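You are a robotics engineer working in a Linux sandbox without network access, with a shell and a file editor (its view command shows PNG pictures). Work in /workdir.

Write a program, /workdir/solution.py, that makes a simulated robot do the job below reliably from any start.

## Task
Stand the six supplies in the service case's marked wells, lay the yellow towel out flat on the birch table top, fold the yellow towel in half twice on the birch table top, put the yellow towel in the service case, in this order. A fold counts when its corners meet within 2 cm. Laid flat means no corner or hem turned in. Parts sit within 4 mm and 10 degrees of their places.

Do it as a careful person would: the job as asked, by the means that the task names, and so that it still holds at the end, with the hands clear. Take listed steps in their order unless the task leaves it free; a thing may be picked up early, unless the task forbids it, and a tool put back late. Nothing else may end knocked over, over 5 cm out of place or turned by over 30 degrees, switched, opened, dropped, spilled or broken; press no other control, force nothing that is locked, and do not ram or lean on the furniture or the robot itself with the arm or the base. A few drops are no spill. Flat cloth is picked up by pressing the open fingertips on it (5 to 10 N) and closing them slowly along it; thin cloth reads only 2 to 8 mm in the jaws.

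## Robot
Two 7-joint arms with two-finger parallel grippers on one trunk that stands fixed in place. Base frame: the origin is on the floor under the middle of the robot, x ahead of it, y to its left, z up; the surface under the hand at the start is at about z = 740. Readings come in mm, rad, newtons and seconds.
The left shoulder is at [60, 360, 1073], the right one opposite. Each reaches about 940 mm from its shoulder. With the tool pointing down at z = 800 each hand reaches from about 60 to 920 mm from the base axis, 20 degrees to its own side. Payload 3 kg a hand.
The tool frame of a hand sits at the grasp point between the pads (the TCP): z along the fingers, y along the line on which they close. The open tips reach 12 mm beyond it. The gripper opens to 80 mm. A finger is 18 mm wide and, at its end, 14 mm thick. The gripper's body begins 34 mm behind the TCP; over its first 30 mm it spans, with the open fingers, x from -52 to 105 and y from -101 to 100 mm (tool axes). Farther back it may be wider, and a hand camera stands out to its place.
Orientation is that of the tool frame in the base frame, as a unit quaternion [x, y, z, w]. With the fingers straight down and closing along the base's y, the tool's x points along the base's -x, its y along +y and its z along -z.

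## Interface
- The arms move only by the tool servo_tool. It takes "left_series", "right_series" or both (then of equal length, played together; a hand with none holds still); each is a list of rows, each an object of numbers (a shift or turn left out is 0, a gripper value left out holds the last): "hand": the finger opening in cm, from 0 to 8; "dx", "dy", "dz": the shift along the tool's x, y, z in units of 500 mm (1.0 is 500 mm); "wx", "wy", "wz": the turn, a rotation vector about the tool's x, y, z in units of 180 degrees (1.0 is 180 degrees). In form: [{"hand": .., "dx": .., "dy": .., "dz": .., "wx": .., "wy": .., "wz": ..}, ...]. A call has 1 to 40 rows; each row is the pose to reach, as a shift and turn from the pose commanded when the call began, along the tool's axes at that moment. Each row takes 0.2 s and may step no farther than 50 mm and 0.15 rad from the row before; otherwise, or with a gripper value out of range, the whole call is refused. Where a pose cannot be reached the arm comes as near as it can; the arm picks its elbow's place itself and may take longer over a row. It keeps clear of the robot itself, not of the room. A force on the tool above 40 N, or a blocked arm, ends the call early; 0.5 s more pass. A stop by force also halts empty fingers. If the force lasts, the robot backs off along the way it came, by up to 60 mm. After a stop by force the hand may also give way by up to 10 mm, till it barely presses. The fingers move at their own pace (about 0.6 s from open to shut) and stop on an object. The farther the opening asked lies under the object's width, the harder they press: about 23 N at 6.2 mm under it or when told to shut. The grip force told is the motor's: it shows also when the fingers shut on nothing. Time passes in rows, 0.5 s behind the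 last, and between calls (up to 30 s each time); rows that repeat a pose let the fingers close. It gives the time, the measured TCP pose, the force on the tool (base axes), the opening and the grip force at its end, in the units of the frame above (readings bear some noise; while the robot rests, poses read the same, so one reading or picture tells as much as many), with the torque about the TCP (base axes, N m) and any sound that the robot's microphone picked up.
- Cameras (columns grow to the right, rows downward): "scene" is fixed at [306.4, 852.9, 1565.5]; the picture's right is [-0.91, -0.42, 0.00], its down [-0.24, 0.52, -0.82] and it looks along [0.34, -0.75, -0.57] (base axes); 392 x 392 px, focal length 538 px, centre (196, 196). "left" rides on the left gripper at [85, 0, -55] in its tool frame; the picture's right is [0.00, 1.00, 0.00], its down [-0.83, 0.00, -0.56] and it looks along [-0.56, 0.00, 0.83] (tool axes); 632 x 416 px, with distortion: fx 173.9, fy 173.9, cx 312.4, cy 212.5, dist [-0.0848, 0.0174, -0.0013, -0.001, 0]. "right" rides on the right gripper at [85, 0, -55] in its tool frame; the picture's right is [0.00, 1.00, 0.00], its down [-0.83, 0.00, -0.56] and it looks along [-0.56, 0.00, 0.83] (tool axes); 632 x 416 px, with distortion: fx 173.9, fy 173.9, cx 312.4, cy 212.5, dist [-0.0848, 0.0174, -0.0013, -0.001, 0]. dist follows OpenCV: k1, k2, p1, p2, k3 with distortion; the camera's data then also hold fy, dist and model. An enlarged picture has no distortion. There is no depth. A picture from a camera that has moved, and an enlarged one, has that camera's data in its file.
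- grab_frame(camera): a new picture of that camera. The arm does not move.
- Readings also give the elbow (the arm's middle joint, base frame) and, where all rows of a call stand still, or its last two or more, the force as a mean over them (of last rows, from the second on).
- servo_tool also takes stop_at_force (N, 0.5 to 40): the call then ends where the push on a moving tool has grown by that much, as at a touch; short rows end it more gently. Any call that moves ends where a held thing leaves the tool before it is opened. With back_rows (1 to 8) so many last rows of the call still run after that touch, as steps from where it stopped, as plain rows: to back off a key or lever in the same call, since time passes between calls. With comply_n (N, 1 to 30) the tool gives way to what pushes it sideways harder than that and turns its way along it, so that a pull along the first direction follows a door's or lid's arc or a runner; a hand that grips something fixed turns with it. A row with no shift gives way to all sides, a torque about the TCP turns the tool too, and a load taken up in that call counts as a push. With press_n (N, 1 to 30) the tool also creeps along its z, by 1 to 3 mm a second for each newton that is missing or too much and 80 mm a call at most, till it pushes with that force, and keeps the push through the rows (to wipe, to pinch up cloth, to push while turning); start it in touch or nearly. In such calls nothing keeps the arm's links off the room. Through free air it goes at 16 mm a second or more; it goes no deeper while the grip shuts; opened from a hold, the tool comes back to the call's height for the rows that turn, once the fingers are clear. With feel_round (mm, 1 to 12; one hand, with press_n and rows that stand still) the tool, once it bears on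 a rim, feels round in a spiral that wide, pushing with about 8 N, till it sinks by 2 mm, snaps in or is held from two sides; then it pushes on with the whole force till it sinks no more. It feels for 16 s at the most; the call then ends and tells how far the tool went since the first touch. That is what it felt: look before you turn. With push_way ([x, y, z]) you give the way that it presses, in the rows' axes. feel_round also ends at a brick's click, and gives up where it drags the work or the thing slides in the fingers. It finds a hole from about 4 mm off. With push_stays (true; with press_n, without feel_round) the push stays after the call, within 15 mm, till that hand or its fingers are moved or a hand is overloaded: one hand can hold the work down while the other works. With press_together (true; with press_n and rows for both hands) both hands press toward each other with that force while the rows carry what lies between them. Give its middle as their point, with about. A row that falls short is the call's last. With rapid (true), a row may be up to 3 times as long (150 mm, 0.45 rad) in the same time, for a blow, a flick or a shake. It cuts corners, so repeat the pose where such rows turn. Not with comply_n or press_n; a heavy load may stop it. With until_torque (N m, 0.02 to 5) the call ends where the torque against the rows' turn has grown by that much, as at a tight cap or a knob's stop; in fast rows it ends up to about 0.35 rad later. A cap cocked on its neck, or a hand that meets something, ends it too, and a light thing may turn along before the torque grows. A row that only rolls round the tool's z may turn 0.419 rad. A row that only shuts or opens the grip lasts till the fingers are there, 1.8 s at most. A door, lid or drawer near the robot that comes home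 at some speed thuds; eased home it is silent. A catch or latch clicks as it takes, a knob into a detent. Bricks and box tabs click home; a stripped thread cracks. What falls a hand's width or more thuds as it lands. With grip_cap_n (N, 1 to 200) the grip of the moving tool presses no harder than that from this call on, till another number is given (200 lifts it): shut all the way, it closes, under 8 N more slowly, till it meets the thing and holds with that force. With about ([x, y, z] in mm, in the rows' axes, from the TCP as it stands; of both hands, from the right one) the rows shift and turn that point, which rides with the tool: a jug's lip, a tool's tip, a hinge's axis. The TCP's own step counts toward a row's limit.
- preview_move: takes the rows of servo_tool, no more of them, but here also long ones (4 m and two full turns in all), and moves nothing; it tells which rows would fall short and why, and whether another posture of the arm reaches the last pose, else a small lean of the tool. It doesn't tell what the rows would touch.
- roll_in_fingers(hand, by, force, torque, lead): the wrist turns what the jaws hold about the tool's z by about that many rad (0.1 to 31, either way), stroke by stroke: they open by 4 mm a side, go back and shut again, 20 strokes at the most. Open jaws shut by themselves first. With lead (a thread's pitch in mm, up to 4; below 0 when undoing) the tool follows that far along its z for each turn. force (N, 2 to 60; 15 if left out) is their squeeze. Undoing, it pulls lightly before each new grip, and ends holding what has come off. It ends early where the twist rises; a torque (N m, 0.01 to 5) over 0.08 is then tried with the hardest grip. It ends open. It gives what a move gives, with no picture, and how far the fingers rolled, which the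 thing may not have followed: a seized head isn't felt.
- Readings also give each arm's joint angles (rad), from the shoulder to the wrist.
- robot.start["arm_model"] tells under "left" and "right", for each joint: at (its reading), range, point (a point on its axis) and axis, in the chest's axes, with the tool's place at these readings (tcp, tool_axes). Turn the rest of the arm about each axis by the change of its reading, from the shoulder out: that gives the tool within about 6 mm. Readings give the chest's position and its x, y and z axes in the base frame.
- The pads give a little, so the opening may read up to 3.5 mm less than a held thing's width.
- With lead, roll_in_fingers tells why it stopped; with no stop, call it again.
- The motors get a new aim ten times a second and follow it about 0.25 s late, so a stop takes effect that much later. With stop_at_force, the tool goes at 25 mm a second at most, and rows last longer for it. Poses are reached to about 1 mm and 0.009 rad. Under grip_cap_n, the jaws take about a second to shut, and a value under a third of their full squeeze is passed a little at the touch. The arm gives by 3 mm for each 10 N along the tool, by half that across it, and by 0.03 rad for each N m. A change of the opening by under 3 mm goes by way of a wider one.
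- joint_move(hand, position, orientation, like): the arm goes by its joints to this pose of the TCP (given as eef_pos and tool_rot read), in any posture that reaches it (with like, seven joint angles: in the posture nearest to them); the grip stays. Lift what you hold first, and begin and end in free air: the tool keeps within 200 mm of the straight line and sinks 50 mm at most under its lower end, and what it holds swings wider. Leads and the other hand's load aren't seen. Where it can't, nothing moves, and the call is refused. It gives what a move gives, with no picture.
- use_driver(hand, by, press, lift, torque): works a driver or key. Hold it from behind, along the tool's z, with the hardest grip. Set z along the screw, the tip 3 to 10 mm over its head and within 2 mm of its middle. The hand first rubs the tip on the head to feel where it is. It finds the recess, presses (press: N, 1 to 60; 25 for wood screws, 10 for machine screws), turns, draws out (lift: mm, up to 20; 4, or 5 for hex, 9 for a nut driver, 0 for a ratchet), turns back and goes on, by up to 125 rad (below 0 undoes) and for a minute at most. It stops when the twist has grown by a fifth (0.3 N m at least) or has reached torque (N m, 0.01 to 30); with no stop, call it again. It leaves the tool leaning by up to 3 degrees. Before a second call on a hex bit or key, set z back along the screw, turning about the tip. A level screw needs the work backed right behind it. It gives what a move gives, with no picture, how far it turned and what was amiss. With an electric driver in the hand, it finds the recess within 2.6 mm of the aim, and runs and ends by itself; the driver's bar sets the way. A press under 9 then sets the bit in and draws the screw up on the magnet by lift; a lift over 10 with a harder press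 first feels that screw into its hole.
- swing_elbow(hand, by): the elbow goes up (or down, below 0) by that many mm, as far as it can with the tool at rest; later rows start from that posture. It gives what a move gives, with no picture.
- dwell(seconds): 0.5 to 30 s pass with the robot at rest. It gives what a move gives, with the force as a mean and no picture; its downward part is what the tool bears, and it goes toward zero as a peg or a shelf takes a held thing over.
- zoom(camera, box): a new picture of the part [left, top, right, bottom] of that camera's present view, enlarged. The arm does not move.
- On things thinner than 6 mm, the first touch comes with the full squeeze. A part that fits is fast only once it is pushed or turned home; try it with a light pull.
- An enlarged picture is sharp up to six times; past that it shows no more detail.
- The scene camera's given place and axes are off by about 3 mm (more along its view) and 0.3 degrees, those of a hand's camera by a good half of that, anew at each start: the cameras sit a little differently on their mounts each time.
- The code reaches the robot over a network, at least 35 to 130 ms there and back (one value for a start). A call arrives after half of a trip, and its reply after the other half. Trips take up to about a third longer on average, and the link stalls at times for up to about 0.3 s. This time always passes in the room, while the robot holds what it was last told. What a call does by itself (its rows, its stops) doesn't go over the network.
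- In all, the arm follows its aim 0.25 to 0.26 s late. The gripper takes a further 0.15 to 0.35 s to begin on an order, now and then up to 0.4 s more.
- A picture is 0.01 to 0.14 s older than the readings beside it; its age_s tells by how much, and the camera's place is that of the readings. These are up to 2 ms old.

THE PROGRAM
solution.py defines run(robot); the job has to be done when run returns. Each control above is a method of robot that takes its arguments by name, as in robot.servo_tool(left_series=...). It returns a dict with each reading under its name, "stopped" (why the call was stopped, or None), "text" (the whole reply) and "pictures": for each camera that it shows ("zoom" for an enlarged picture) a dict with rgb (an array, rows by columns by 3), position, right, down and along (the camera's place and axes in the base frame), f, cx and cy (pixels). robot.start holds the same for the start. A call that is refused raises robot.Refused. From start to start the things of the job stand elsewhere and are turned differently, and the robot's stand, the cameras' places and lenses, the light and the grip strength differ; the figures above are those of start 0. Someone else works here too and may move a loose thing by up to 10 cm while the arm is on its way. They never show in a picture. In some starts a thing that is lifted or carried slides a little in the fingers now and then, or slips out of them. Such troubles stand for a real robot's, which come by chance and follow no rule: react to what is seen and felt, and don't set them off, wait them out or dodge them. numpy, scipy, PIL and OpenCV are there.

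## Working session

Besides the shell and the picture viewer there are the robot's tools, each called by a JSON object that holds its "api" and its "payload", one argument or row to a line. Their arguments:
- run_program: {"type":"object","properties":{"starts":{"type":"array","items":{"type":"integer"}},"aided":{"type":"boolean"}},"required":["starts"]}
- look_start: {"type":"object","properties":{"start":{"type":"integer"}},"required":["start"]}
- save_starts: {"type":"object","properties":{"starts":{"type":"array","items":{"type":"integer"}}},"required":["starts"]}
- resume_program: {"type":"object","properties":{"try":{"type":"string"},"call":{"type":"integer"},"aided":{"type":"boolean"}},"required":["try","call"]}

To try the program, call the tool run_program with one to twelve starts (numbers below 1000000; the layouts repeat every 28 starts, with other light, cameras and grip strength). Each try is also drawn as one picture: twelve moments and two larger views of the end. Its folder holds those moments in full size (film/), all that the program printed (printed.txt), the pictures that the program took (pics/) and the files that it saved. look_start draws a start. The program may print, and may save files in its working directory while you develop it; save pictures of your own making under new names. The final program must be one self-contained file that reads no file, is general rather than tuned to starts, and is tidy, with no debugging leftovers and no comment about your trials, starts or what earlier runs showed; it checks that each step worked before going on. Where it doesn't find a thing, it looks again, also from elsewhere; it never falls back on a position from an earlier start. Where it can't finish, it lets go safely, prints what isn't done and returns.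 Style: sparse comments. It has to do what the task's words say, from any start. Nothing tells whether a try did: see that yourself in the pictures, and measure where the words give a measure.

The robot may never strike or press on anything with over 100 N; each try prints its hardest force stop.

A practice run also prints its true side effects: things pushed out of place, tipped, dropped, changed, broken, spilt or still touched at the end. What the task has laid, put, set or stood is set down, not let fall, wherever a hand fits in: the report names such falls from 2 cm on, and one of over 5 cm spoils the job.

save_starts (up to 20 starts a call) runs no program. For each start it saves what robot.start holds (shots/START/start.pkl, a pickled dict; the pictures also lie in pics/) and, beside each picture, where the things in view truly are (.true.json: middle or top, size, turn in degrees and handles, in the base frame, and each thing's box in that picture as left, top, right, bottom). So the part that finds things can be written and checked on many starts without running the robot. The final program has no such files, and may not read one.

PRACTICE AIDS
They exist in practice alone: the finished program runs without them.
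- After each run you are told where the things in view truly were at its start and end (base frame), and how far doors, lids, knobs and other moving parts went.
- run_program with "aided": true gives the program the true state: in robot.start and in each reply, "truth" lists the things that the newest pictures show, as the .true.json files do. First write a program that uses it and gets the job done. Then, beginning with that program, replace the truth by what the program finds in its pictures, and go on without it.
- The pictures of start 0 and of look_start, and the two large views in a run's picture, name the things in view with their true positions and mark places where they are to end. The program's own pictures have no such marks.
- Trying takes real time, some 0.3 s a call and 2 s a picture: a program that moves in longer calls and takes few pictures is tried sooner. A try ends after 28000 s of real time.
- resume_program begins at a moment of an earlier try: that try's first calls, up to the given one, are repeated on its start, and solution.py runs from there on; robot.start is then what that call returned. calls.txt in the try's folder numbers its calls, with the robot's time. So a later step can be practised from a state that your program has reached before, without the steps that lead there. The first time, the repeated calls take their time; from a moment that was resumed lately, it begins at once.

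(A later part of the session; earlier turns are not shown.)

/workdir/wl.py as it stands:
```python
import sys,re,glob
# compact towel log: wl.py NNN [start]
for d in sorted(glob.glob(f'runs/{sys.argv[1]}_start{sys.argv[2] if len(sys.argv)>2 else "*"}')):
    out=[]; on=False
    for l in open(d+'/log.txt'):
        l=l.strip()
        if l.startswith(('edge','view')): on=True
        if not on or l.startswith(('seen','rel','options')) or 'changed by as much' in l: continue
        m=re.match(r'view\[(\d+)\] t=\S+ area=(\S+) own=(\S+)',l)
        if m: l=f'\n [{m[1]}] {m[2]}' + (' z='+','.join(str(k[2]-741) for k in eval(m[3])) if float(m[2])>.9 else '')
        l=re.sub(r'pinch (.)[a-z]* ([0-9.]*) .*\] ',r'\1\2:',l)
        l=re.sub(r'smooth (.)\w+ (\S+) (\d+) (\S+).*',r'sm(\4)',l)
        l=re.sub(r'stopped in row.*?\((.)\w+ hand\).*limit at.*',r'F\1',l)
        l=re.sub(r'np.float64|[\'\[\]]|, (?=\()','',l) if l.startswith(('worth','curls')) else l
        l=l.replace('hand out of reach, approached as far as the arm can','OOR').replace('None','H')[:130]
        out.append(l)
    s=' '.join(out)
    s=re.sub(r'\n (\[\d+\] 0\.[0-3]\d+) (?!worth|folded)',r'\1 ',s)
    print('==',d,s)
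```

```bash
cd /workdir && python3 wl.py 089 | cut -c1-420
```

```text
== runs/089_start0 edge 288.0 296.0 
 [9] 0.194 worth (c2:3, 0.1)(c1:46, -1.1)(c0:3, -0.5)(c3:22, 0.6) 4 79 l4:3.1 [21] 0.294 
 [27] 0.292 worth (c1:8, -0.0)(c0:2, 0.9)(c3:32, 0.6)(c2:61, 0.2) 3 71 r3:2.2 [39] 0.366 l3:7.2 taut 299 3.9 2.2 [H, 0] taut 302 3.8 2.2 [H, 0] 
 [68] 0.573 worth (c1:120, 0.7)(c2:2, 1.0)(c3:3, 0.5)(c0:47, 0.1) 1 138 hem 1 -11 309 r6:2.9 l6:3.2 taut 296 3.1 2.9 [H, H] 
 [97] 1.000 z=3,0,0,7 worth (c1:3, 0.8)(c2:1, 0.8)(c3:2, 0.9)(c0:3, 0.7) 0 303 curls (c1:3, -2)(c2:1, -2)(c3:2, 5)(c0:3, 2) l6:2.8 r6:2.9 grip [2.8, 2.9] 
 [119] 0.504 folded? [161.1 318. ] 0.964 pairs=[309,318,6,8,315,312] r7:3.7 [136] the left forearm leant on something, up to 40 N | stopped in row 5 (right hand): the arm was blocked (forearm on the other a pushed [ 418. -264.  857.] 80.0 [[363,153,747],[363,-150,743],[364,-156,741],[359,157,741]] pairs=[303,313,6,8,309,307] grip [1.8, 3.2] 
 [158] 0.299 folded? [199.5 203.4] 0.722 pairs=[9,42,108,112,117,104] 
 [161] 0.299 worth (c3:90, 0.5)(c3:163, 0.7)(c0:149, 0.7)(c0:1, 0.4) 2 146 r3:7.7 [172] 0.277 
 [178] 0.281 worth (c1:1, 0.7)(c2:21, 0.4)(c0:59, 0.8)(c3:135, 0.5) 3 137 r3:7.6 [188] 0.215 
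 [196] 0.213 worth (c0:56, 0.6)(c2:104, -0.3)(c1:32, 0.3)(c2:54, 0.9) 4 115 r3:6.8 [206] 0.231 
 [212] 0.251 worth (c1:34, 0.1)(c2:60, 0.3)(c0:28, -0.6)(c3:68, 0.8) 4 155 l4:4.1 [224] 0.379 r6:2.4 taut 397 3.4 2.4 [0, H] 
 [238] 0.595 
 [241] 0.598 l5:3.2 taut 294 3.1 2.4 [H, H] time
== runs/089_start10 edge 238.0 246.0 
 [9] 0.195 worth (c3:91, -0.6)(c2:10, 0.1)(c0:3, 0.1)(c3:10, -0.0) 5 94 l4:2.4 [21] 0.390 r6:2.7 taut 383 2.3 2.7 [0, 0] 
 [35] 0.469 l5:2.6 taut 263 2.6 2.7 [H, 0] [53] Fr 
 [60] 0.751 worth (c1:6, -0.9)(c2:2, 0.8)(c3:2, 0.6)(c0:3, 0.6) 3 239 hem 1 -6 312 r6:2.9 l6:2.6 taut 294 2.6 2.9 [H, H] 
 [90] 1.002 z=0,0,0,0 worth (c1:2, 0.9)(c2:3, 0.9)(c3:2, 0.8)(c0:2, 0.7) 0 307 curls (c1:2, 1)(c2:3, 0)(c3:2, 1)(c0:2, 1) l6:2.5 r6:2.8 grip [2.5, 2.8] 
 [112] 0.503 folded? [160.2 318.6] 0.966 pairs=[313,317,2,4,314,316] r7:3.5 pushed [ 366. -247.  854.] 80.1 [[304,146,746],[311,-143,743],[311,-144,741],[304,149,744]] pairs=[289,293,2,4,290,292] grip [3.5, 6.7] [149] left OOR: row 4 (row 4: the arm would meet the other arm; short by 16.0 mm and 0.0 rad) 
 [154] 0.260 folded? [161.3 162.5] 0.974 pairs=[11,6,8,2,7,11] 
 [167] 0.262 folded? [161.7 163.2] 0.971 pairs=[11,6,8,3,7,11] taken [439. 142. 761.] 4.1 [[331,62,747],[325,61,741],[317,62,742],[317,61,748]] pairs=[9,6,8,14,15,11] in [664. 147. 768.] 3.0 [[561,65,754],[537,79,748],[537,81,750],[538,80,756]] pairs=[28,6,3,28,29,8] 
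 [180] 0.277 folded? [170.3 178.4] 0.893 pairs=[29,6,3,29,30,8] pack True
== runs/089_start14 edge 238.0 246.0 
 [9] 0.210 worth (c2:3, 0.1)(c1:46, -0.5)(c0:4, -0.0)(c3:13, 0.4) 5 102 l4:8.2 [22] 0.352 r6:3.4 taut 303 3.9 3.2 [0, H] taut 296 3.9 3.3 [0, H] 
 [50] 0.353 worth (c1:3, -0.4)(c0:2, 0.8)(c3:15, -0.0) 3 248 r3:3.9 [60] 0.395 l3:2.8 taut 332 2.8 3.4 [H, -22] [75] 0.359 r3:0.0 r5:2.8 taut 241 2.8 2.8 [H, H] 
 [104] 0.748 worth (c0:4, 0.3)(c3:3, 0.7)(c2:2, 1.0)(c1:4, 0.5) 3 248 hem 1 -6 312 r6:2.9 l6:3.3 taut 288 3.0 2.9 [H, H] 
 [134] 0.943 z=0,6,0,1 worth (c0:4, 0.7)(c3:2, 0.8)(c2:34, 0.5)(c1:2, 0.7) 1 269 sm(c2:18) 
 [143] 0.932 z=0,6,0,0 worth (c0:5, 0.7)(c3:2, 0.8)(c2:33, 0.6)(c1:3, 0.7) 0 277 hem 1 -88 306 r6:2.5 l6:3.4 taut 291 2.9 2.5 [H, H] 
 [172] 1.012 z=0,6,0,2 worth (c1:2, 0.7)(c0:2, 0.8)(c3:2, 0.8)(c2:5, 0.8) 0 311 curls (c1:2, 3)(c0:2, -2)(c3:2, 0)(c2:5, 0) l6:2.5 r6:2.4 grip [2.5, 2.4] 
 [194] 0.505 folded? [160.6 318.3] 0.968 pairs=[9,3,313,318,316,315] r7:3.9 pushed [ 366. -250.  854.] 79.8 [[307,-144,741],[310,-140,749],[306,142,743],[306,144,741]] pairs=[9,3,282,288,286,284] grip [4.1, 5.9] time
== runs/089_start2 edge 236.0 246.0 
 [10] 0.284 worth (c2:87, -0.7)(c1:54, -0.6)(c0:2, 0.3)(c3:2, 0.4) 5 115 r4:4.4 [20] 0.369 l6:2.1 taut 310 2.1 4.2 [45, -22] 
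 [35] 0.456 [36] right OOR: row 7 (row 7: the arm would meet the other arm; short by 34.0 mm and 0.035 rad) REFUSED joint_move it found no way there; nothing moved [37] right OOR: row 1 (row 1: the arm would meet the other arm; short by 34.0 mm and 0.035 rad) [39] right OOR: row 4 (row 4: the arm would meet the other arm; short by 5.0 mm and 0.0 rad) 
 [46] 0.438 worth (c2:3, 1.0)(c3:69, 0.8)(c1:13, 0.5)(c1:97, 0.6) 3 107 l3:8.6 [59] 0.359 r3:2.3 taut 320 3.2 2.3 [0, -22] 
 [73] 0.524 
 [76] 0.565 l3:0.0 l5:2.7 taut 265 2.7 2.3 [H, -22] 
 [106] 0.768 worth (c3:3, 0.2)(c0:5, 0.9)(c1:2, 0.5)(c2:1, 0.8) 2 183 hem 1 -21 307 r6:2.7 l6:2.8 taut 286 2.8 2.7 [H, H] 
 [135] 1.015 z=0,0,1,4 worth (c3:3, 0.9)(c0:4, 0.9)(c1:2, 0.8)(c2:2, 0.8) 0 313 curls (c3:3, 2)(c0:4, -4)(c1:2, 0)(c2:2, 0) l6:2.8 r6:2.6 grip [2.8, 2.6] 
 [157] 0.508 folded? [158.9 319.6] 0.979 pairs=[316,316,3,4,318,314] r7:3.9 [173] Fl [174] Fr [176] Fl pushed [ 363. -265.  858.] 80.1 [[308,-161,742],[300,154,742],[300,155,744],[307,-159,744]] pairs=[315,314,2,3,316,313] grip [5.1, 2.1] 
 [200] 0.293 folded? [183.1 200.8] 0.779 pairs=[11,7,95,97,102,89] 
 [203] 0.293 worth (c2:3, 0.9)(c3:137, 0.1)(c0:206, 0.7)(c0:103, 0.4) 2 140 r3:5.1 [214] 0.215 
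 [220] 0.224 worth (c2:3, -0.0)(c0:66, -1.4)(c3:62, 0.7)(c1:80, 0.4) 4 133 l3:3.9 [233] 0.371 
 [244] 0.365 worth (c1:69, 0.4)(c2:2, 0.6)(c3:78, -0.9)(c3:51, 0.5) 3 103 r3:0.1 r4:3.0 [263] 0.388 l3:3.8 taut 274 3.8 3.0 [H, 0] taut 276 3.7 3.0 [H, 0] time
== runs/089_start7 edge 238.0 246.0 
 [9] 0.214 worth (c2:56, -0.5)(c0:2, 0.2)(c3:6, -0.0)(c2:54, -1.0) 5 97 l4:7.9 [21] 0.330 
 [27] 0.335 worth (c1:7, -0.2)(c0:83, 0.2)(c3:12, 0.2)(c2:78, -0.8) 4 117 l3:2.4 [39] 0.357 r3:3.4 taut 266 2.1 3.4 [45, H] taut 260 1.9 3.4 [45, H] 
 [68] 0.403 worth (c3:39, 0.2)(c2:3, 0.4)(c0:2, 1.0)(c1:35, 0.8) 4 145 l3:4.7 [81] 0.329 
 [91] 0.329 worth (c3:1, 0.0)(c2:43, -0.0)(c1:63, 0.2)(c3:51, 0.2) 4 52 l4:2.0 
 [102] 0.434 r6:2.7 taut 333 2.0 2.7 [22, H] 
 [117] 0.513 l5:2.7 taut 233 0.0 2.7 [H, H] 
 [135] 0.207 worth (c1:66, 0.6)(c0:93, 0.8)(c3:52, -0.8)(c3:67, -0.3) 2 81 r3:2.9 [145] 0.290 
 [154] 0.274 worth (c1:55, -0.8)(c0:3, 0.1)(c2:16, 0.1)(c3:3, 0.5) 4 101 r3:3.7 [165] 0.283 
 [171] 0.278 worth (c3:33, 0.6)(c1:119, -0.7)(c0:3, 0.9)(c2:28, -0.5) 3 114 l4:2.5 [183] 0.388 r6:7.4 taut 397 2.5 3.1 [0, H] 
 [198] 0.492 
 [201] 0.500 l5:11.0 taut 289 10.2 2.6 [H, H] 
 [227] 0.895 worth (c2:4, 0.6)(c1:6, 0.3)(c0:1, 1.0)(c3:3, 1.0) 1 250 hem -1 -5 310 r6:2.6 l6:2.9 taut 292 2.9 2.6 [H, H] time
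== runs/089_start9 edge 236.0 246.0 
 [9] 0.198 worth (c2:6, -0.0)(c1:34, -1.0)(c0:3, 0.1)(c3:3, 0.2) 5 94 l4:2.7 [22] 0.331 r6:7.6 taut 322 3.0 4.2 [0, H] 
 [37] 0.505 
 [40] 0.546 l5:2.6 taut 243 2.6 4.2 [H, H] 
 [65] 0.649 worth (c1:34, 0.2)(c2:76, 0.2)(c3:3, 0.8)(c0:0, 1.0) 3 140 hem -1 -101 311 [70] Fr r6:2.8 l6:2.5 taut 296 2.5 2.8 [H, H] 
 [97] 0.993 z=2,0,0,0 worth (c0:1, 0.9)(c1:20, -0.3)(c2:3, 0.8)(c3:1, 0.8) 1 288 sm(c1:15) 
 [106] 0.991 z=2,0,0,0 worth (c0:1, 1.0)(c1:18, -0.0)(c2:3, 0.8)(c3:1, 0.9) 1 290 hem -1 -90 309 [110] Fr r6:2.6 l6:2.6 taut 295 2.6 2.6 [H, H] 
 [137] 1.010 z=2,0,0,0 worth (c3:1, 0.9)(c0:1, 0.9)(c1:19, -0.3)(c2:1, 0.9) 1 294 sm(c1:17) 
 [146] 1.009 z=2,0,0,0 worth (c3:1, 0.8)(c0:1, 1.0)(c1:17, 0.0)(c2:2, 0.9) 1 297 hem -1 -91 297 r6:2.3 [152] Fr l6:2.0 taut 221 2.1 2.2 [0, H] 
 [174] 0.754 worth (c2:1, 0.9)(c3:2, 0.9)(c0:79, 0.7)(c1:53, -0.1) 1 228 hem 1 -80 310 [179] Fr r6:2.7 
 [192] 0.736 worth (c2:2, 0.9)(c3:2, 0.9)(c0:78, 0.8)(c1:48, -0.8) 1 228 hem -1 -80 279 r6:2.4 l6:2.8 taut 274 2.8 2.4 [H, H] 
 [226] 0.588 worth (c1:81, 0.8)(c2:3, 0.9)(c3:2, 0.9)(c0:72, 0.4) 1 162 hem 1 18 310 l6:3.3 r6:2.8 taut 294 2.7 2.8 [H, H] time
```

```bash
cd /workdir; cat mk.sh; wc -l src/*.py
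```

```text
cd /workdir; cat src/a_motion.py src/b_vision.py src/c_find.py src/d_supplies.py src/e_outline.py src/f_towel.py src/g_fold.py src/h_main.py src/dbg.py src/cal.py src/$1.py > solution.py; python3 -c "import ast;ast.parse(open('solution.py').read())"
   211 src/a_motion.py
   127 src/b_vision.py
    74 src/base0.py
   159 src/c_find.py
     1 src/cal.py
   335 src/d_supplies.py
    99 src/dbg.py
    10 src/e0.py
    35 src/e1.py
     6 src/e10.py
    14 src/e11.py
    15 src/e12.py
    19 src/e13.py
    21 src/e14.py
    19 src/e15.py
    25 src/e16.py
    15 src/e17.py
    20 src/e18.py
    18 src/e19.py
    26 src/e2.py
     3 src/e20.py
    23 src/e21.py
    21 src/e22.py
    36 src/e3.py
    19 src/e4.py
    13 src/e5.py
    34 src/e6.py
    16 src/e7.py
    14 src/e8.py
    20 src/e9.py
    89 src/e_outline.py
   347 src/f_towel.py
   139 src/g_fold.py
    42 src/h_main.py
  2065 total
```

```bash
cd /workdir; cat src/a_motion.py src/g_fold.py
```

```text
"""Packs the service case: six supplies into their wells, then the towel, spread out and folded twice."""
import itertools
from collections import namedtuple

import cv2
import numpy as np
from scipy import ndimage, optimize
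from scipy.spatial.transform import Rotation as Rot

HANDS = ("left", "right")
OTHER = {"left": "right", "right": "left"}
SIDE = {"left": 1.0, "right": -1.0}
SHOULDER = {h: np.array([60.0, 360.0 * SIDE[h], 1073.0]) for h in HANDS}
UP = np.array([0.0, 0.0, 1.0])
FLIP = np.diag([-1.0, 1.0, -1.0])
TABLE = 740.0
TIP = 12.3
CRUISE = TABLE + 215


class Failed(Exception):
    pass


def vec(*parts):
    return np.hstack(parts).astype(float)


def norm(v):
    return np.linalg.norm(v, axis=-1)


def unit(v):
    v = np.asarray(v, float)
    return v / np.maximum(norm(v), 1e-9)[..., None]


def heading(v):
    return float(np.degrees(np.arctan2(v[1], v[0])))


def toward(deg):
    return np.array([np.cos(np.radians(deg)), np.sin(np.radians(deg))])


def wrap(deg, period=360.0):
    return (deg + period / 2) % period - period / 2


def ori(yaw=0.0, pitch=0.0, roll=0.0):
    """Tool axes: fingers down, leaning by pitch toward the heading yaw; the camera is behind them."""
    return Rot.from_euler("ZYX", [yaw, -pitch, roll], degrees=True).as_matrix() @ FLIP


def angles(r):
    return Rot.from_matrix(r @ FLIP).as_euler("ZYX", degrees=True) * [1, -1, 1]


def wrist_turn(hand, p, yaw):
    """The last joint's angle for a hand at p; it works from about -200 to 110 degrees."""
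    return wrap(SIDE[hand] * (yaw - heading(p[:2] - SHOULDER[hand][:2])) + 45) - 45


def stretch(hand, p, r):
    """Distance from shoulder to wrist; the straight arm measures 719 mm."""
    flange = p - 207 * r[:, 2] - SHOULDER[hand]
    return norm(flange - 88 * unit(flange - (flange @ r[:, 2]) * r[:, 2]))


def in_reach(hand, p, r):
    near = norm(p[:2] - SHOULDER[hand][:2])
    return near > 200 and 215 < stretch(hand, p, r) < 707 and -198 < wrist_turn(hand, p, angles(r)[0]) < 108


def turn_between(a, b):
    return Rot.from_matrix(a.T @ b).as_rotvec()


def blend(a, b, t):
    return a[0] + t * (b[0] - a[0]), a[1] @ Rot.from_rotvec(t * turn_between(a[1], b[1])).as_matrix()


class Rig:
    """Moves to poses given in the base frame, on top of the robot's relative rows."""

    def __init__(self, robot):
        self.robot = robot
        self.last = robot.start
        self.aim = {h: self.pose(h) for h in HANDS}

    def pose(self, hand):
        return vec(self.last[hand + "_eef_pos"]), Rot.from_quat(self.last[hand + "_tool_rot"]).as_matrix()

    def at(self, hand):
        return self.pose(hand)[0]

    def gap(self, hand):
        return self.last[hand + "_finger_gap"]

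    def joints(self, hand):
        return vec(self.last[hand + "_joint angles"])

    def force(self, hand):
        return vec(self.last.get(hand + "_mean force") or self.last[hand + "_wrist_force"])

    def rows(self, hand, track):
        p0, r0 = self.aim[hand]
        rows = []
        for p, r, gap in track:
            step = vec(r0.T @ (p - p0) / 500, turn_between(r0, r) / np.pi)
            rows.append(dict(zip(("dx", "dy", "dz", "wx", "wy", "wz"), map(float, step))))
            if gap is not None:
                rows[-1]["hand"] = float(np.clip(gap / 10, 0, 8))
        return rows

    def play(self, tracks, **options):
        """Runs lists of (position, axes, opening); returns why they stopped early, or None."""
        count = max(len(t) for t in tracks.values())
        for first in range(0, count, 40):
            part = {h: t[first:first + 40] for h, t in tracks.items()}
            self.last = self.robot.servo_tool(**{h + "_series": self.rows(h, t) for h, t in part.items()}, **options)
            stopped = self.last["stopped"]
            for hand, track in part.items():
                self.follow(hand, track[-1][:2], bool(stopped) or "press_n" in options or "comply_n" in options)
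            if stopped:
                return stopped
            if any(norm(self.aim[h][0] - t[-1][0]) > 9 or norm(turn_between(self.aim[h][1], t[-1][1])) > 0.019
                   for h, t in part.items()):
                break
        return None

    def follow(self, hand, aim, lost):
        p, r = self.pose(hand)
        p = p - 0.25 * UP * self.force(hand)[2] * (abs(self.force(hand)[2]) > 2.5)
        off, twist = norm(p - aim[0]), norm(turn_between(aim[1], r))
        shift = 1.0 if lost or off > 3 else 0.25
        self.aim[hand] = (aim[0] + shift * (p - aim[0]), blend(aim, (p, r), 1.0 if twist > 0.02 else 0.2)[1])

    def path(self, ways, step=40.0, turn=0.13, hold=0, **options):
        """Moves the hands together through their waypoints (position, axes, opening); None keeps a value."""
        now = {h: self.aim[h] for h in ways}
        tracks = {h: [] for h in ways}
        for k in range(max(len(w) for w in ways.values())):
            goals = {}
            for hand, way in ways.items():
                p, r, gap = way[min(k, len(way) - 1)]
                goals[hand] = (now[hand][0] if p is None else vec(p), now[hand][1] if r is None else r, gap)
            count = int(np.ceil(max(max(norm(g[0] - now[h][0]) / step, norm(turn_between(now[h][1], g[1])) / turn, 1)
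                                    for h, g in goals.items())))
            for hand, goal in goals.items():
                tracks[hand] += [(*blend(now[hand], goal, (i + 1) / count), goal[2]) for i in range(count)]
                now[hand] = goal[:2]
        return self.play({h: t + t[-1:] * hold for h, t in tracks.items()}, **options)

    def go(self, goals, **options):
        return self.path({h: [g] for h, g in goals.items()}, **options)

    def move(self, hand, p=None, r=None, gap=None, **options):
        return self.go({hand: (p, r, gap)}, **options)

    def shift(self, hand, by, **options):
        return self.move(hand, self.aim[hand][0] + by, **options)

    def settle(self, hand, p, r):
        """Takes out what is left of the pose error."""
        for _ in range(3):
            if norm(self.at(hand) - p) < 0.4 and norm(turn_between(self.pose(hand)[1], r)) < 0.006:
                break
            self.aim[hand] = self.pose(hand)
            self.move(hand, p, r)

    def arc(self, hand, p, r, gap=None, height=CRUISE):
        """Waypoints that rise, swing about the shoulder with the wrist turning the way it can, and end above p."""
        def polar(q, axes):
            reach, (yaw, pitch, roll) = q[:2] - SHOULDER[hand][:2], angles(axes)
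            return vec(norm(reach), heading(reach), max(q[2], height), wrist_turn(hand, q, yaw), pitch, roll)

        way = []
        for far, bearing, z, turn, pitch, roll in np.linspace(polar(*self.aim[hand]), polar(vec(p), r), 4):
            q = vec(SHOULDER[hand][:2] + far * toward(bearing), z)
            way.append((q, ori(bearing + SIDE[hand] * turn, pitch, roll), gap if way else None))
        return way

    def travel(self, hand, p, r, gap=None, height=CRUISE, **options):
        way = self.arc(hand, p, r, gap, height)
        stopped = self.path({hand: way}, **options)
        if not stopped and (norm(self.at(hand) - way[-1][0]) > 8 or abs(self.joints(hand)[[2, 4]]).max() > 1.6):
            self.untangle(hand, *way[-1][:2])
        if not stopped and norm(self.aim[hand][0] - p) > 2:
            stopped = self.move(hand, p, r, gap, **options)
        return stopped

    def untangle(self, hand, p, r):
        """Goes to a pose by the joints, into the plain elbow-up posture."""
        like = [-SIDE[hand] * np.radians(heading(p - SHOULDER[hand])), 0.3, 0, 1.7, 0, 1.1,
                np.radians(wrist_turn(hand, p, angles(r)[0]))]
        try:
            self.last = self.robot.joint_move(hand=hand, position=p.tolist(), like=[float(a) for a in like],
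                                              orientation=Rot.from_matrix(r).as_quat().tolist())
        except self.robot.Refused:
            return
        self.aim[hand] = self.pose(hand)

    def park(self, hand):
        p = vec(400, 560 * SIDE[hand], TABLE + 300)
        if norm(self.at(hand) - p) > 30:
            self.travel(hand, p, ori(), 80)

    def wait(self, seconds):
        self.last = self.robot.dwell(seconds=seconds)

class Folder(Towel):
    def straddle(self, poses):
        """Brings the open hands down to their poses, one after the other."""
        for hand in sorted(HANDS, key=lambda h: poses[h][0][0] + 40 * SIDE[h]):
            p, r, gap = poses[hand]
            if norm(self.rig.at(hand) - p) > 70:
                self.hover(hand, p + 60 * UP + 25 * r[:, 0], r, gap)
                self.rig.move(hand, p + 45 * UP, r, gap)
            self.rig.move(hand, p, r, gap, step=20)
        return all(norm(self.rig.at(h) - poses[h][0]) < 5 for h in HANDS)

    def comb(self, end, lean):
        """Lifts the ridge and draws the hanging halves in over the table's edge, so that their hems trail."""
        centre, half, turn = self.span()
        y, leans = min(self.case(0, 10)[1], 0), (lean, lean)

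        def pose(x, z, tilt=0):
            return bar(vec(self.edge + x, y), CLOTH + z, half, 0, tilt, leans=leans)

        log(' grip', [self.rig.gap(h) for h in HANDS]); rel(self.rig)
        self.where = vec(self.edge + end - 55, y)
        return (self.holds() and self.both(bar(centre, CLOTH + 190, half, turn, leans=leans), step=20)
                and self.both(bar(vec(self.edge + 160, centre[1]), CLOTH + 190, half, leans=leans), pose(160, 190),
                              pose(-26, 180, -28), step=25, hold=5)
                and not rel(self.rig, ' hang')
                and self.both(pose(-26, 76, -28), pose(84, 36, -15), pose(end, 6), step=12) and self.holds()
                and not rel(self.rig, ' land'))

    def halve(self, outline):
        """Pinches up both ends of the middle line and lets the halves hang from it."""
        rig, sides = self.rig, {h: outline.side(vec(0, SIDE[h])) for h in HANDS}
        if not self.straddle({h: (vec(s.tip + 16 * s.inward, CLOTH + 6), ori(heading(s.inward)), 48) for h, s in sides.items()}):
            return False
        for force in (6, 7, 9):
            empty = [h for h in HANDS if not self.grips(h)]
            if empty and all(self.descend(h, vec(rig.aim[h][0][:2], CLOTH), rig.aim[h][1], 48) for h in empty if force > 6):
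                self.pinch(empty, 48, force)
        if not self.comb(205, 0):
            return False
        return self.both(*[{h: (rig.aim[h][0] + by, None, 30) for h in HANDS}
                           for by in ((0, 0, 0), (0, 0, 0), (42, 0, 3), (42, 0, 60))], step=10)

    def crease(self, spine, line):
        """Pinches the middle of the first fold and smooths it out again, so that both layers will buckle there."""
        self.rig.park("left")
        self.hover("right", vec(spine, CLOTH + 50), ori(line), 48)
        for inset, force in ((7, 7), (4, 8), (10, 9)):
            if self.descend("right", vec(spine - inset * toward(line), CLOTH + 2), ori(line), 48):
                both = self.pinch(["right"], 48, force) and self.rig.gap("right") > 2.7
                self.touch(["right"], 5, 44)
                if both:
                    break
        self.rig.shift("right", 50 * UP, step=20)

    def quarter(self, outline):
        """Pushes the halves together till a ridge rises between them, and lifts that; the flatter corner ends on top."""
        rig, spine, hems = self.rig, outline.side(vec(1, 0)).tip, outline.side(vec(-1, 0)).tip
        line, width, middle = heading(spine - hems), norm(spine - hems), (spine + hems) / 2
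        self.crease(spine, line)
        pushed = middle - 10 * toward(line)
        if not (self.straddle(bar(pushed, CLOTH + 7, 95, line, gap=80, leans=(15, 15))) and self.touch(HANDS, 8)):
            return False
        self.both(bar(pushed, np.mean([rig.aim[h][0][2] for h in HANDS]), 79, line, leans=(15, 15)), step=2, press_n=8)
        rig.go({h: (rig.aim[h][0] + 50 * UP, None, None) for h in HANDS}, step=20)
        rig.go({h: (rig.aim[h][0] + [0, 170 * SIDE[h], 50], None, None) for h in HANDS})
        state(rig, ' pushed', 'right')
        turn = line - 90 * SIDE[self.flatter]
        if not self.straddle(bar(middle + toward(line), CLOTH + 2.5, width / 2 - 12, turn, gap=32, leans=(13, 13))):
            return False
        closeup(rig, [OTHER[self.flatter]])
        rig.go({h: (None, None, 0) for h in HANDS})
        closeup(rig, [OTHER[self.flatter]])
        return self.comb(200, 13)

    def line_up(self, hand, outline):
        """Slides the folded towel under the open fingertips till it lies square in front of its bay."""
        rig, p = self.rig, vec(outline.middle, CLOTH + 2)
        r = ori(heading(-outline.side(vec(1, 0)).inward))
        self.hover(hand, p + 50 * UP, r, 80)
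        if self.descend(hand, p, r, 80) and self.touch([hand], 5):
            self.where = self.case(-210, -43)
            rig.move(hand, vec(self.where, rig.aim[hand][0][2]), ori(self.case.yaw), step=8, press_n=5)
        rig.shift(hand, 40 * UP, step=15)

    def take_folded(self, hand, outline, depth):
        """One fingertip pins the stack while the other pushes the last fold up against it."""
        rig, spine = self.rig, outline.side(vec(1, 0))
        r = ori(heading(-spine.inward) - 90 * SIDE[hand], -4, -1.5 * SIDE[hand])
        sweep = [(vec(spine.tip + (depth - gap / 2) * spine.inward, CLOTH + 4), r, gap) for gap in np.linspace(depth + 12, 0, 18)]
        self.hover(hand, sweep[0][0] + 50 * UP, r, depth + 12)
        if not (self.descend(hand, *sweep[0]) and self.touch([hand], 7)):
            return False
        sunk = (rig.aim[hand][0] - sweep[0][0])[2]
        rig.play({hand: [(p + sunk * UP, r, gap) for p, r, gap in sweep + sweep[-1:] * 3]})
        state(rig, ' taken', hand)
        return 2.5 < rig.gap(hand) < 20

    def draw_in(self, hand):
        """Draws the folded towel over the case's near wall and lets the fold down in the bay."""
        def pose(x, z, gap=None):
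            return vec(self.case(x, -44), FLOOR + z), ori(self.case.yaw - 90 * SIDE[hand], -9), gap

        self.where = self.case(0, -43)
        if not self.rig.path({hand: [pose(-150, 55), pose(-75, 55), pose(-20, 45), pose(43, 22)]}, step=8):
            state(self.rig, ' in', hand)
            self.rig.play({hand: [pose(43 + gap / 2 - 4, 22, gap) for gap in (8, 12, 16, 20, 24, 28, 32, 32, 32)]})

    def folded(self, outline, width, length):
        log(' folded?', outline.size().round(1), round(outline.area / outline.size().prod(), 3), pairs(self.rig))
        return (abs(outline.size() - [width, length]) < 30).all()

    def fold(self):
        """Spreads the towel and folds it twice; gives its outline, or None if a fold went wrong."""
        outline = self.spread()
        self.tail, self.layered = vec(-1.5, -1.5 * SIDE[self.flatter]), True
        for step, opening, size in ((self.halve, 30, (156, 313)), (self.quarter, 24, (156, 156))):
            done = step(outline)
            self.release(opening)
            outline = self.overview()
            if not (self.folded(outline, *size) and done):
                return None
        return outline

    def pack(self, outline):
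        hand = "left" if self.case(0, -43)[1] > 20 else "right"
        for depth in (52, 52, 56, 60, 64):
            self.rig.park(OTHER[hand])
            if norm(outline.middle - self.case(-210, -43)) > 14:
                self.line_up(hand, outline)
            elif self.take_folded(hand, outline, depth):
                self.draw_in(hand)
            self.release(32)
            outline = self.overview()
            if not self.folded(outline, 156, 156):
                break
            if abs(self.case.local(outline.points) - [0, -43]).max() < 102:
                return True
        return False
```

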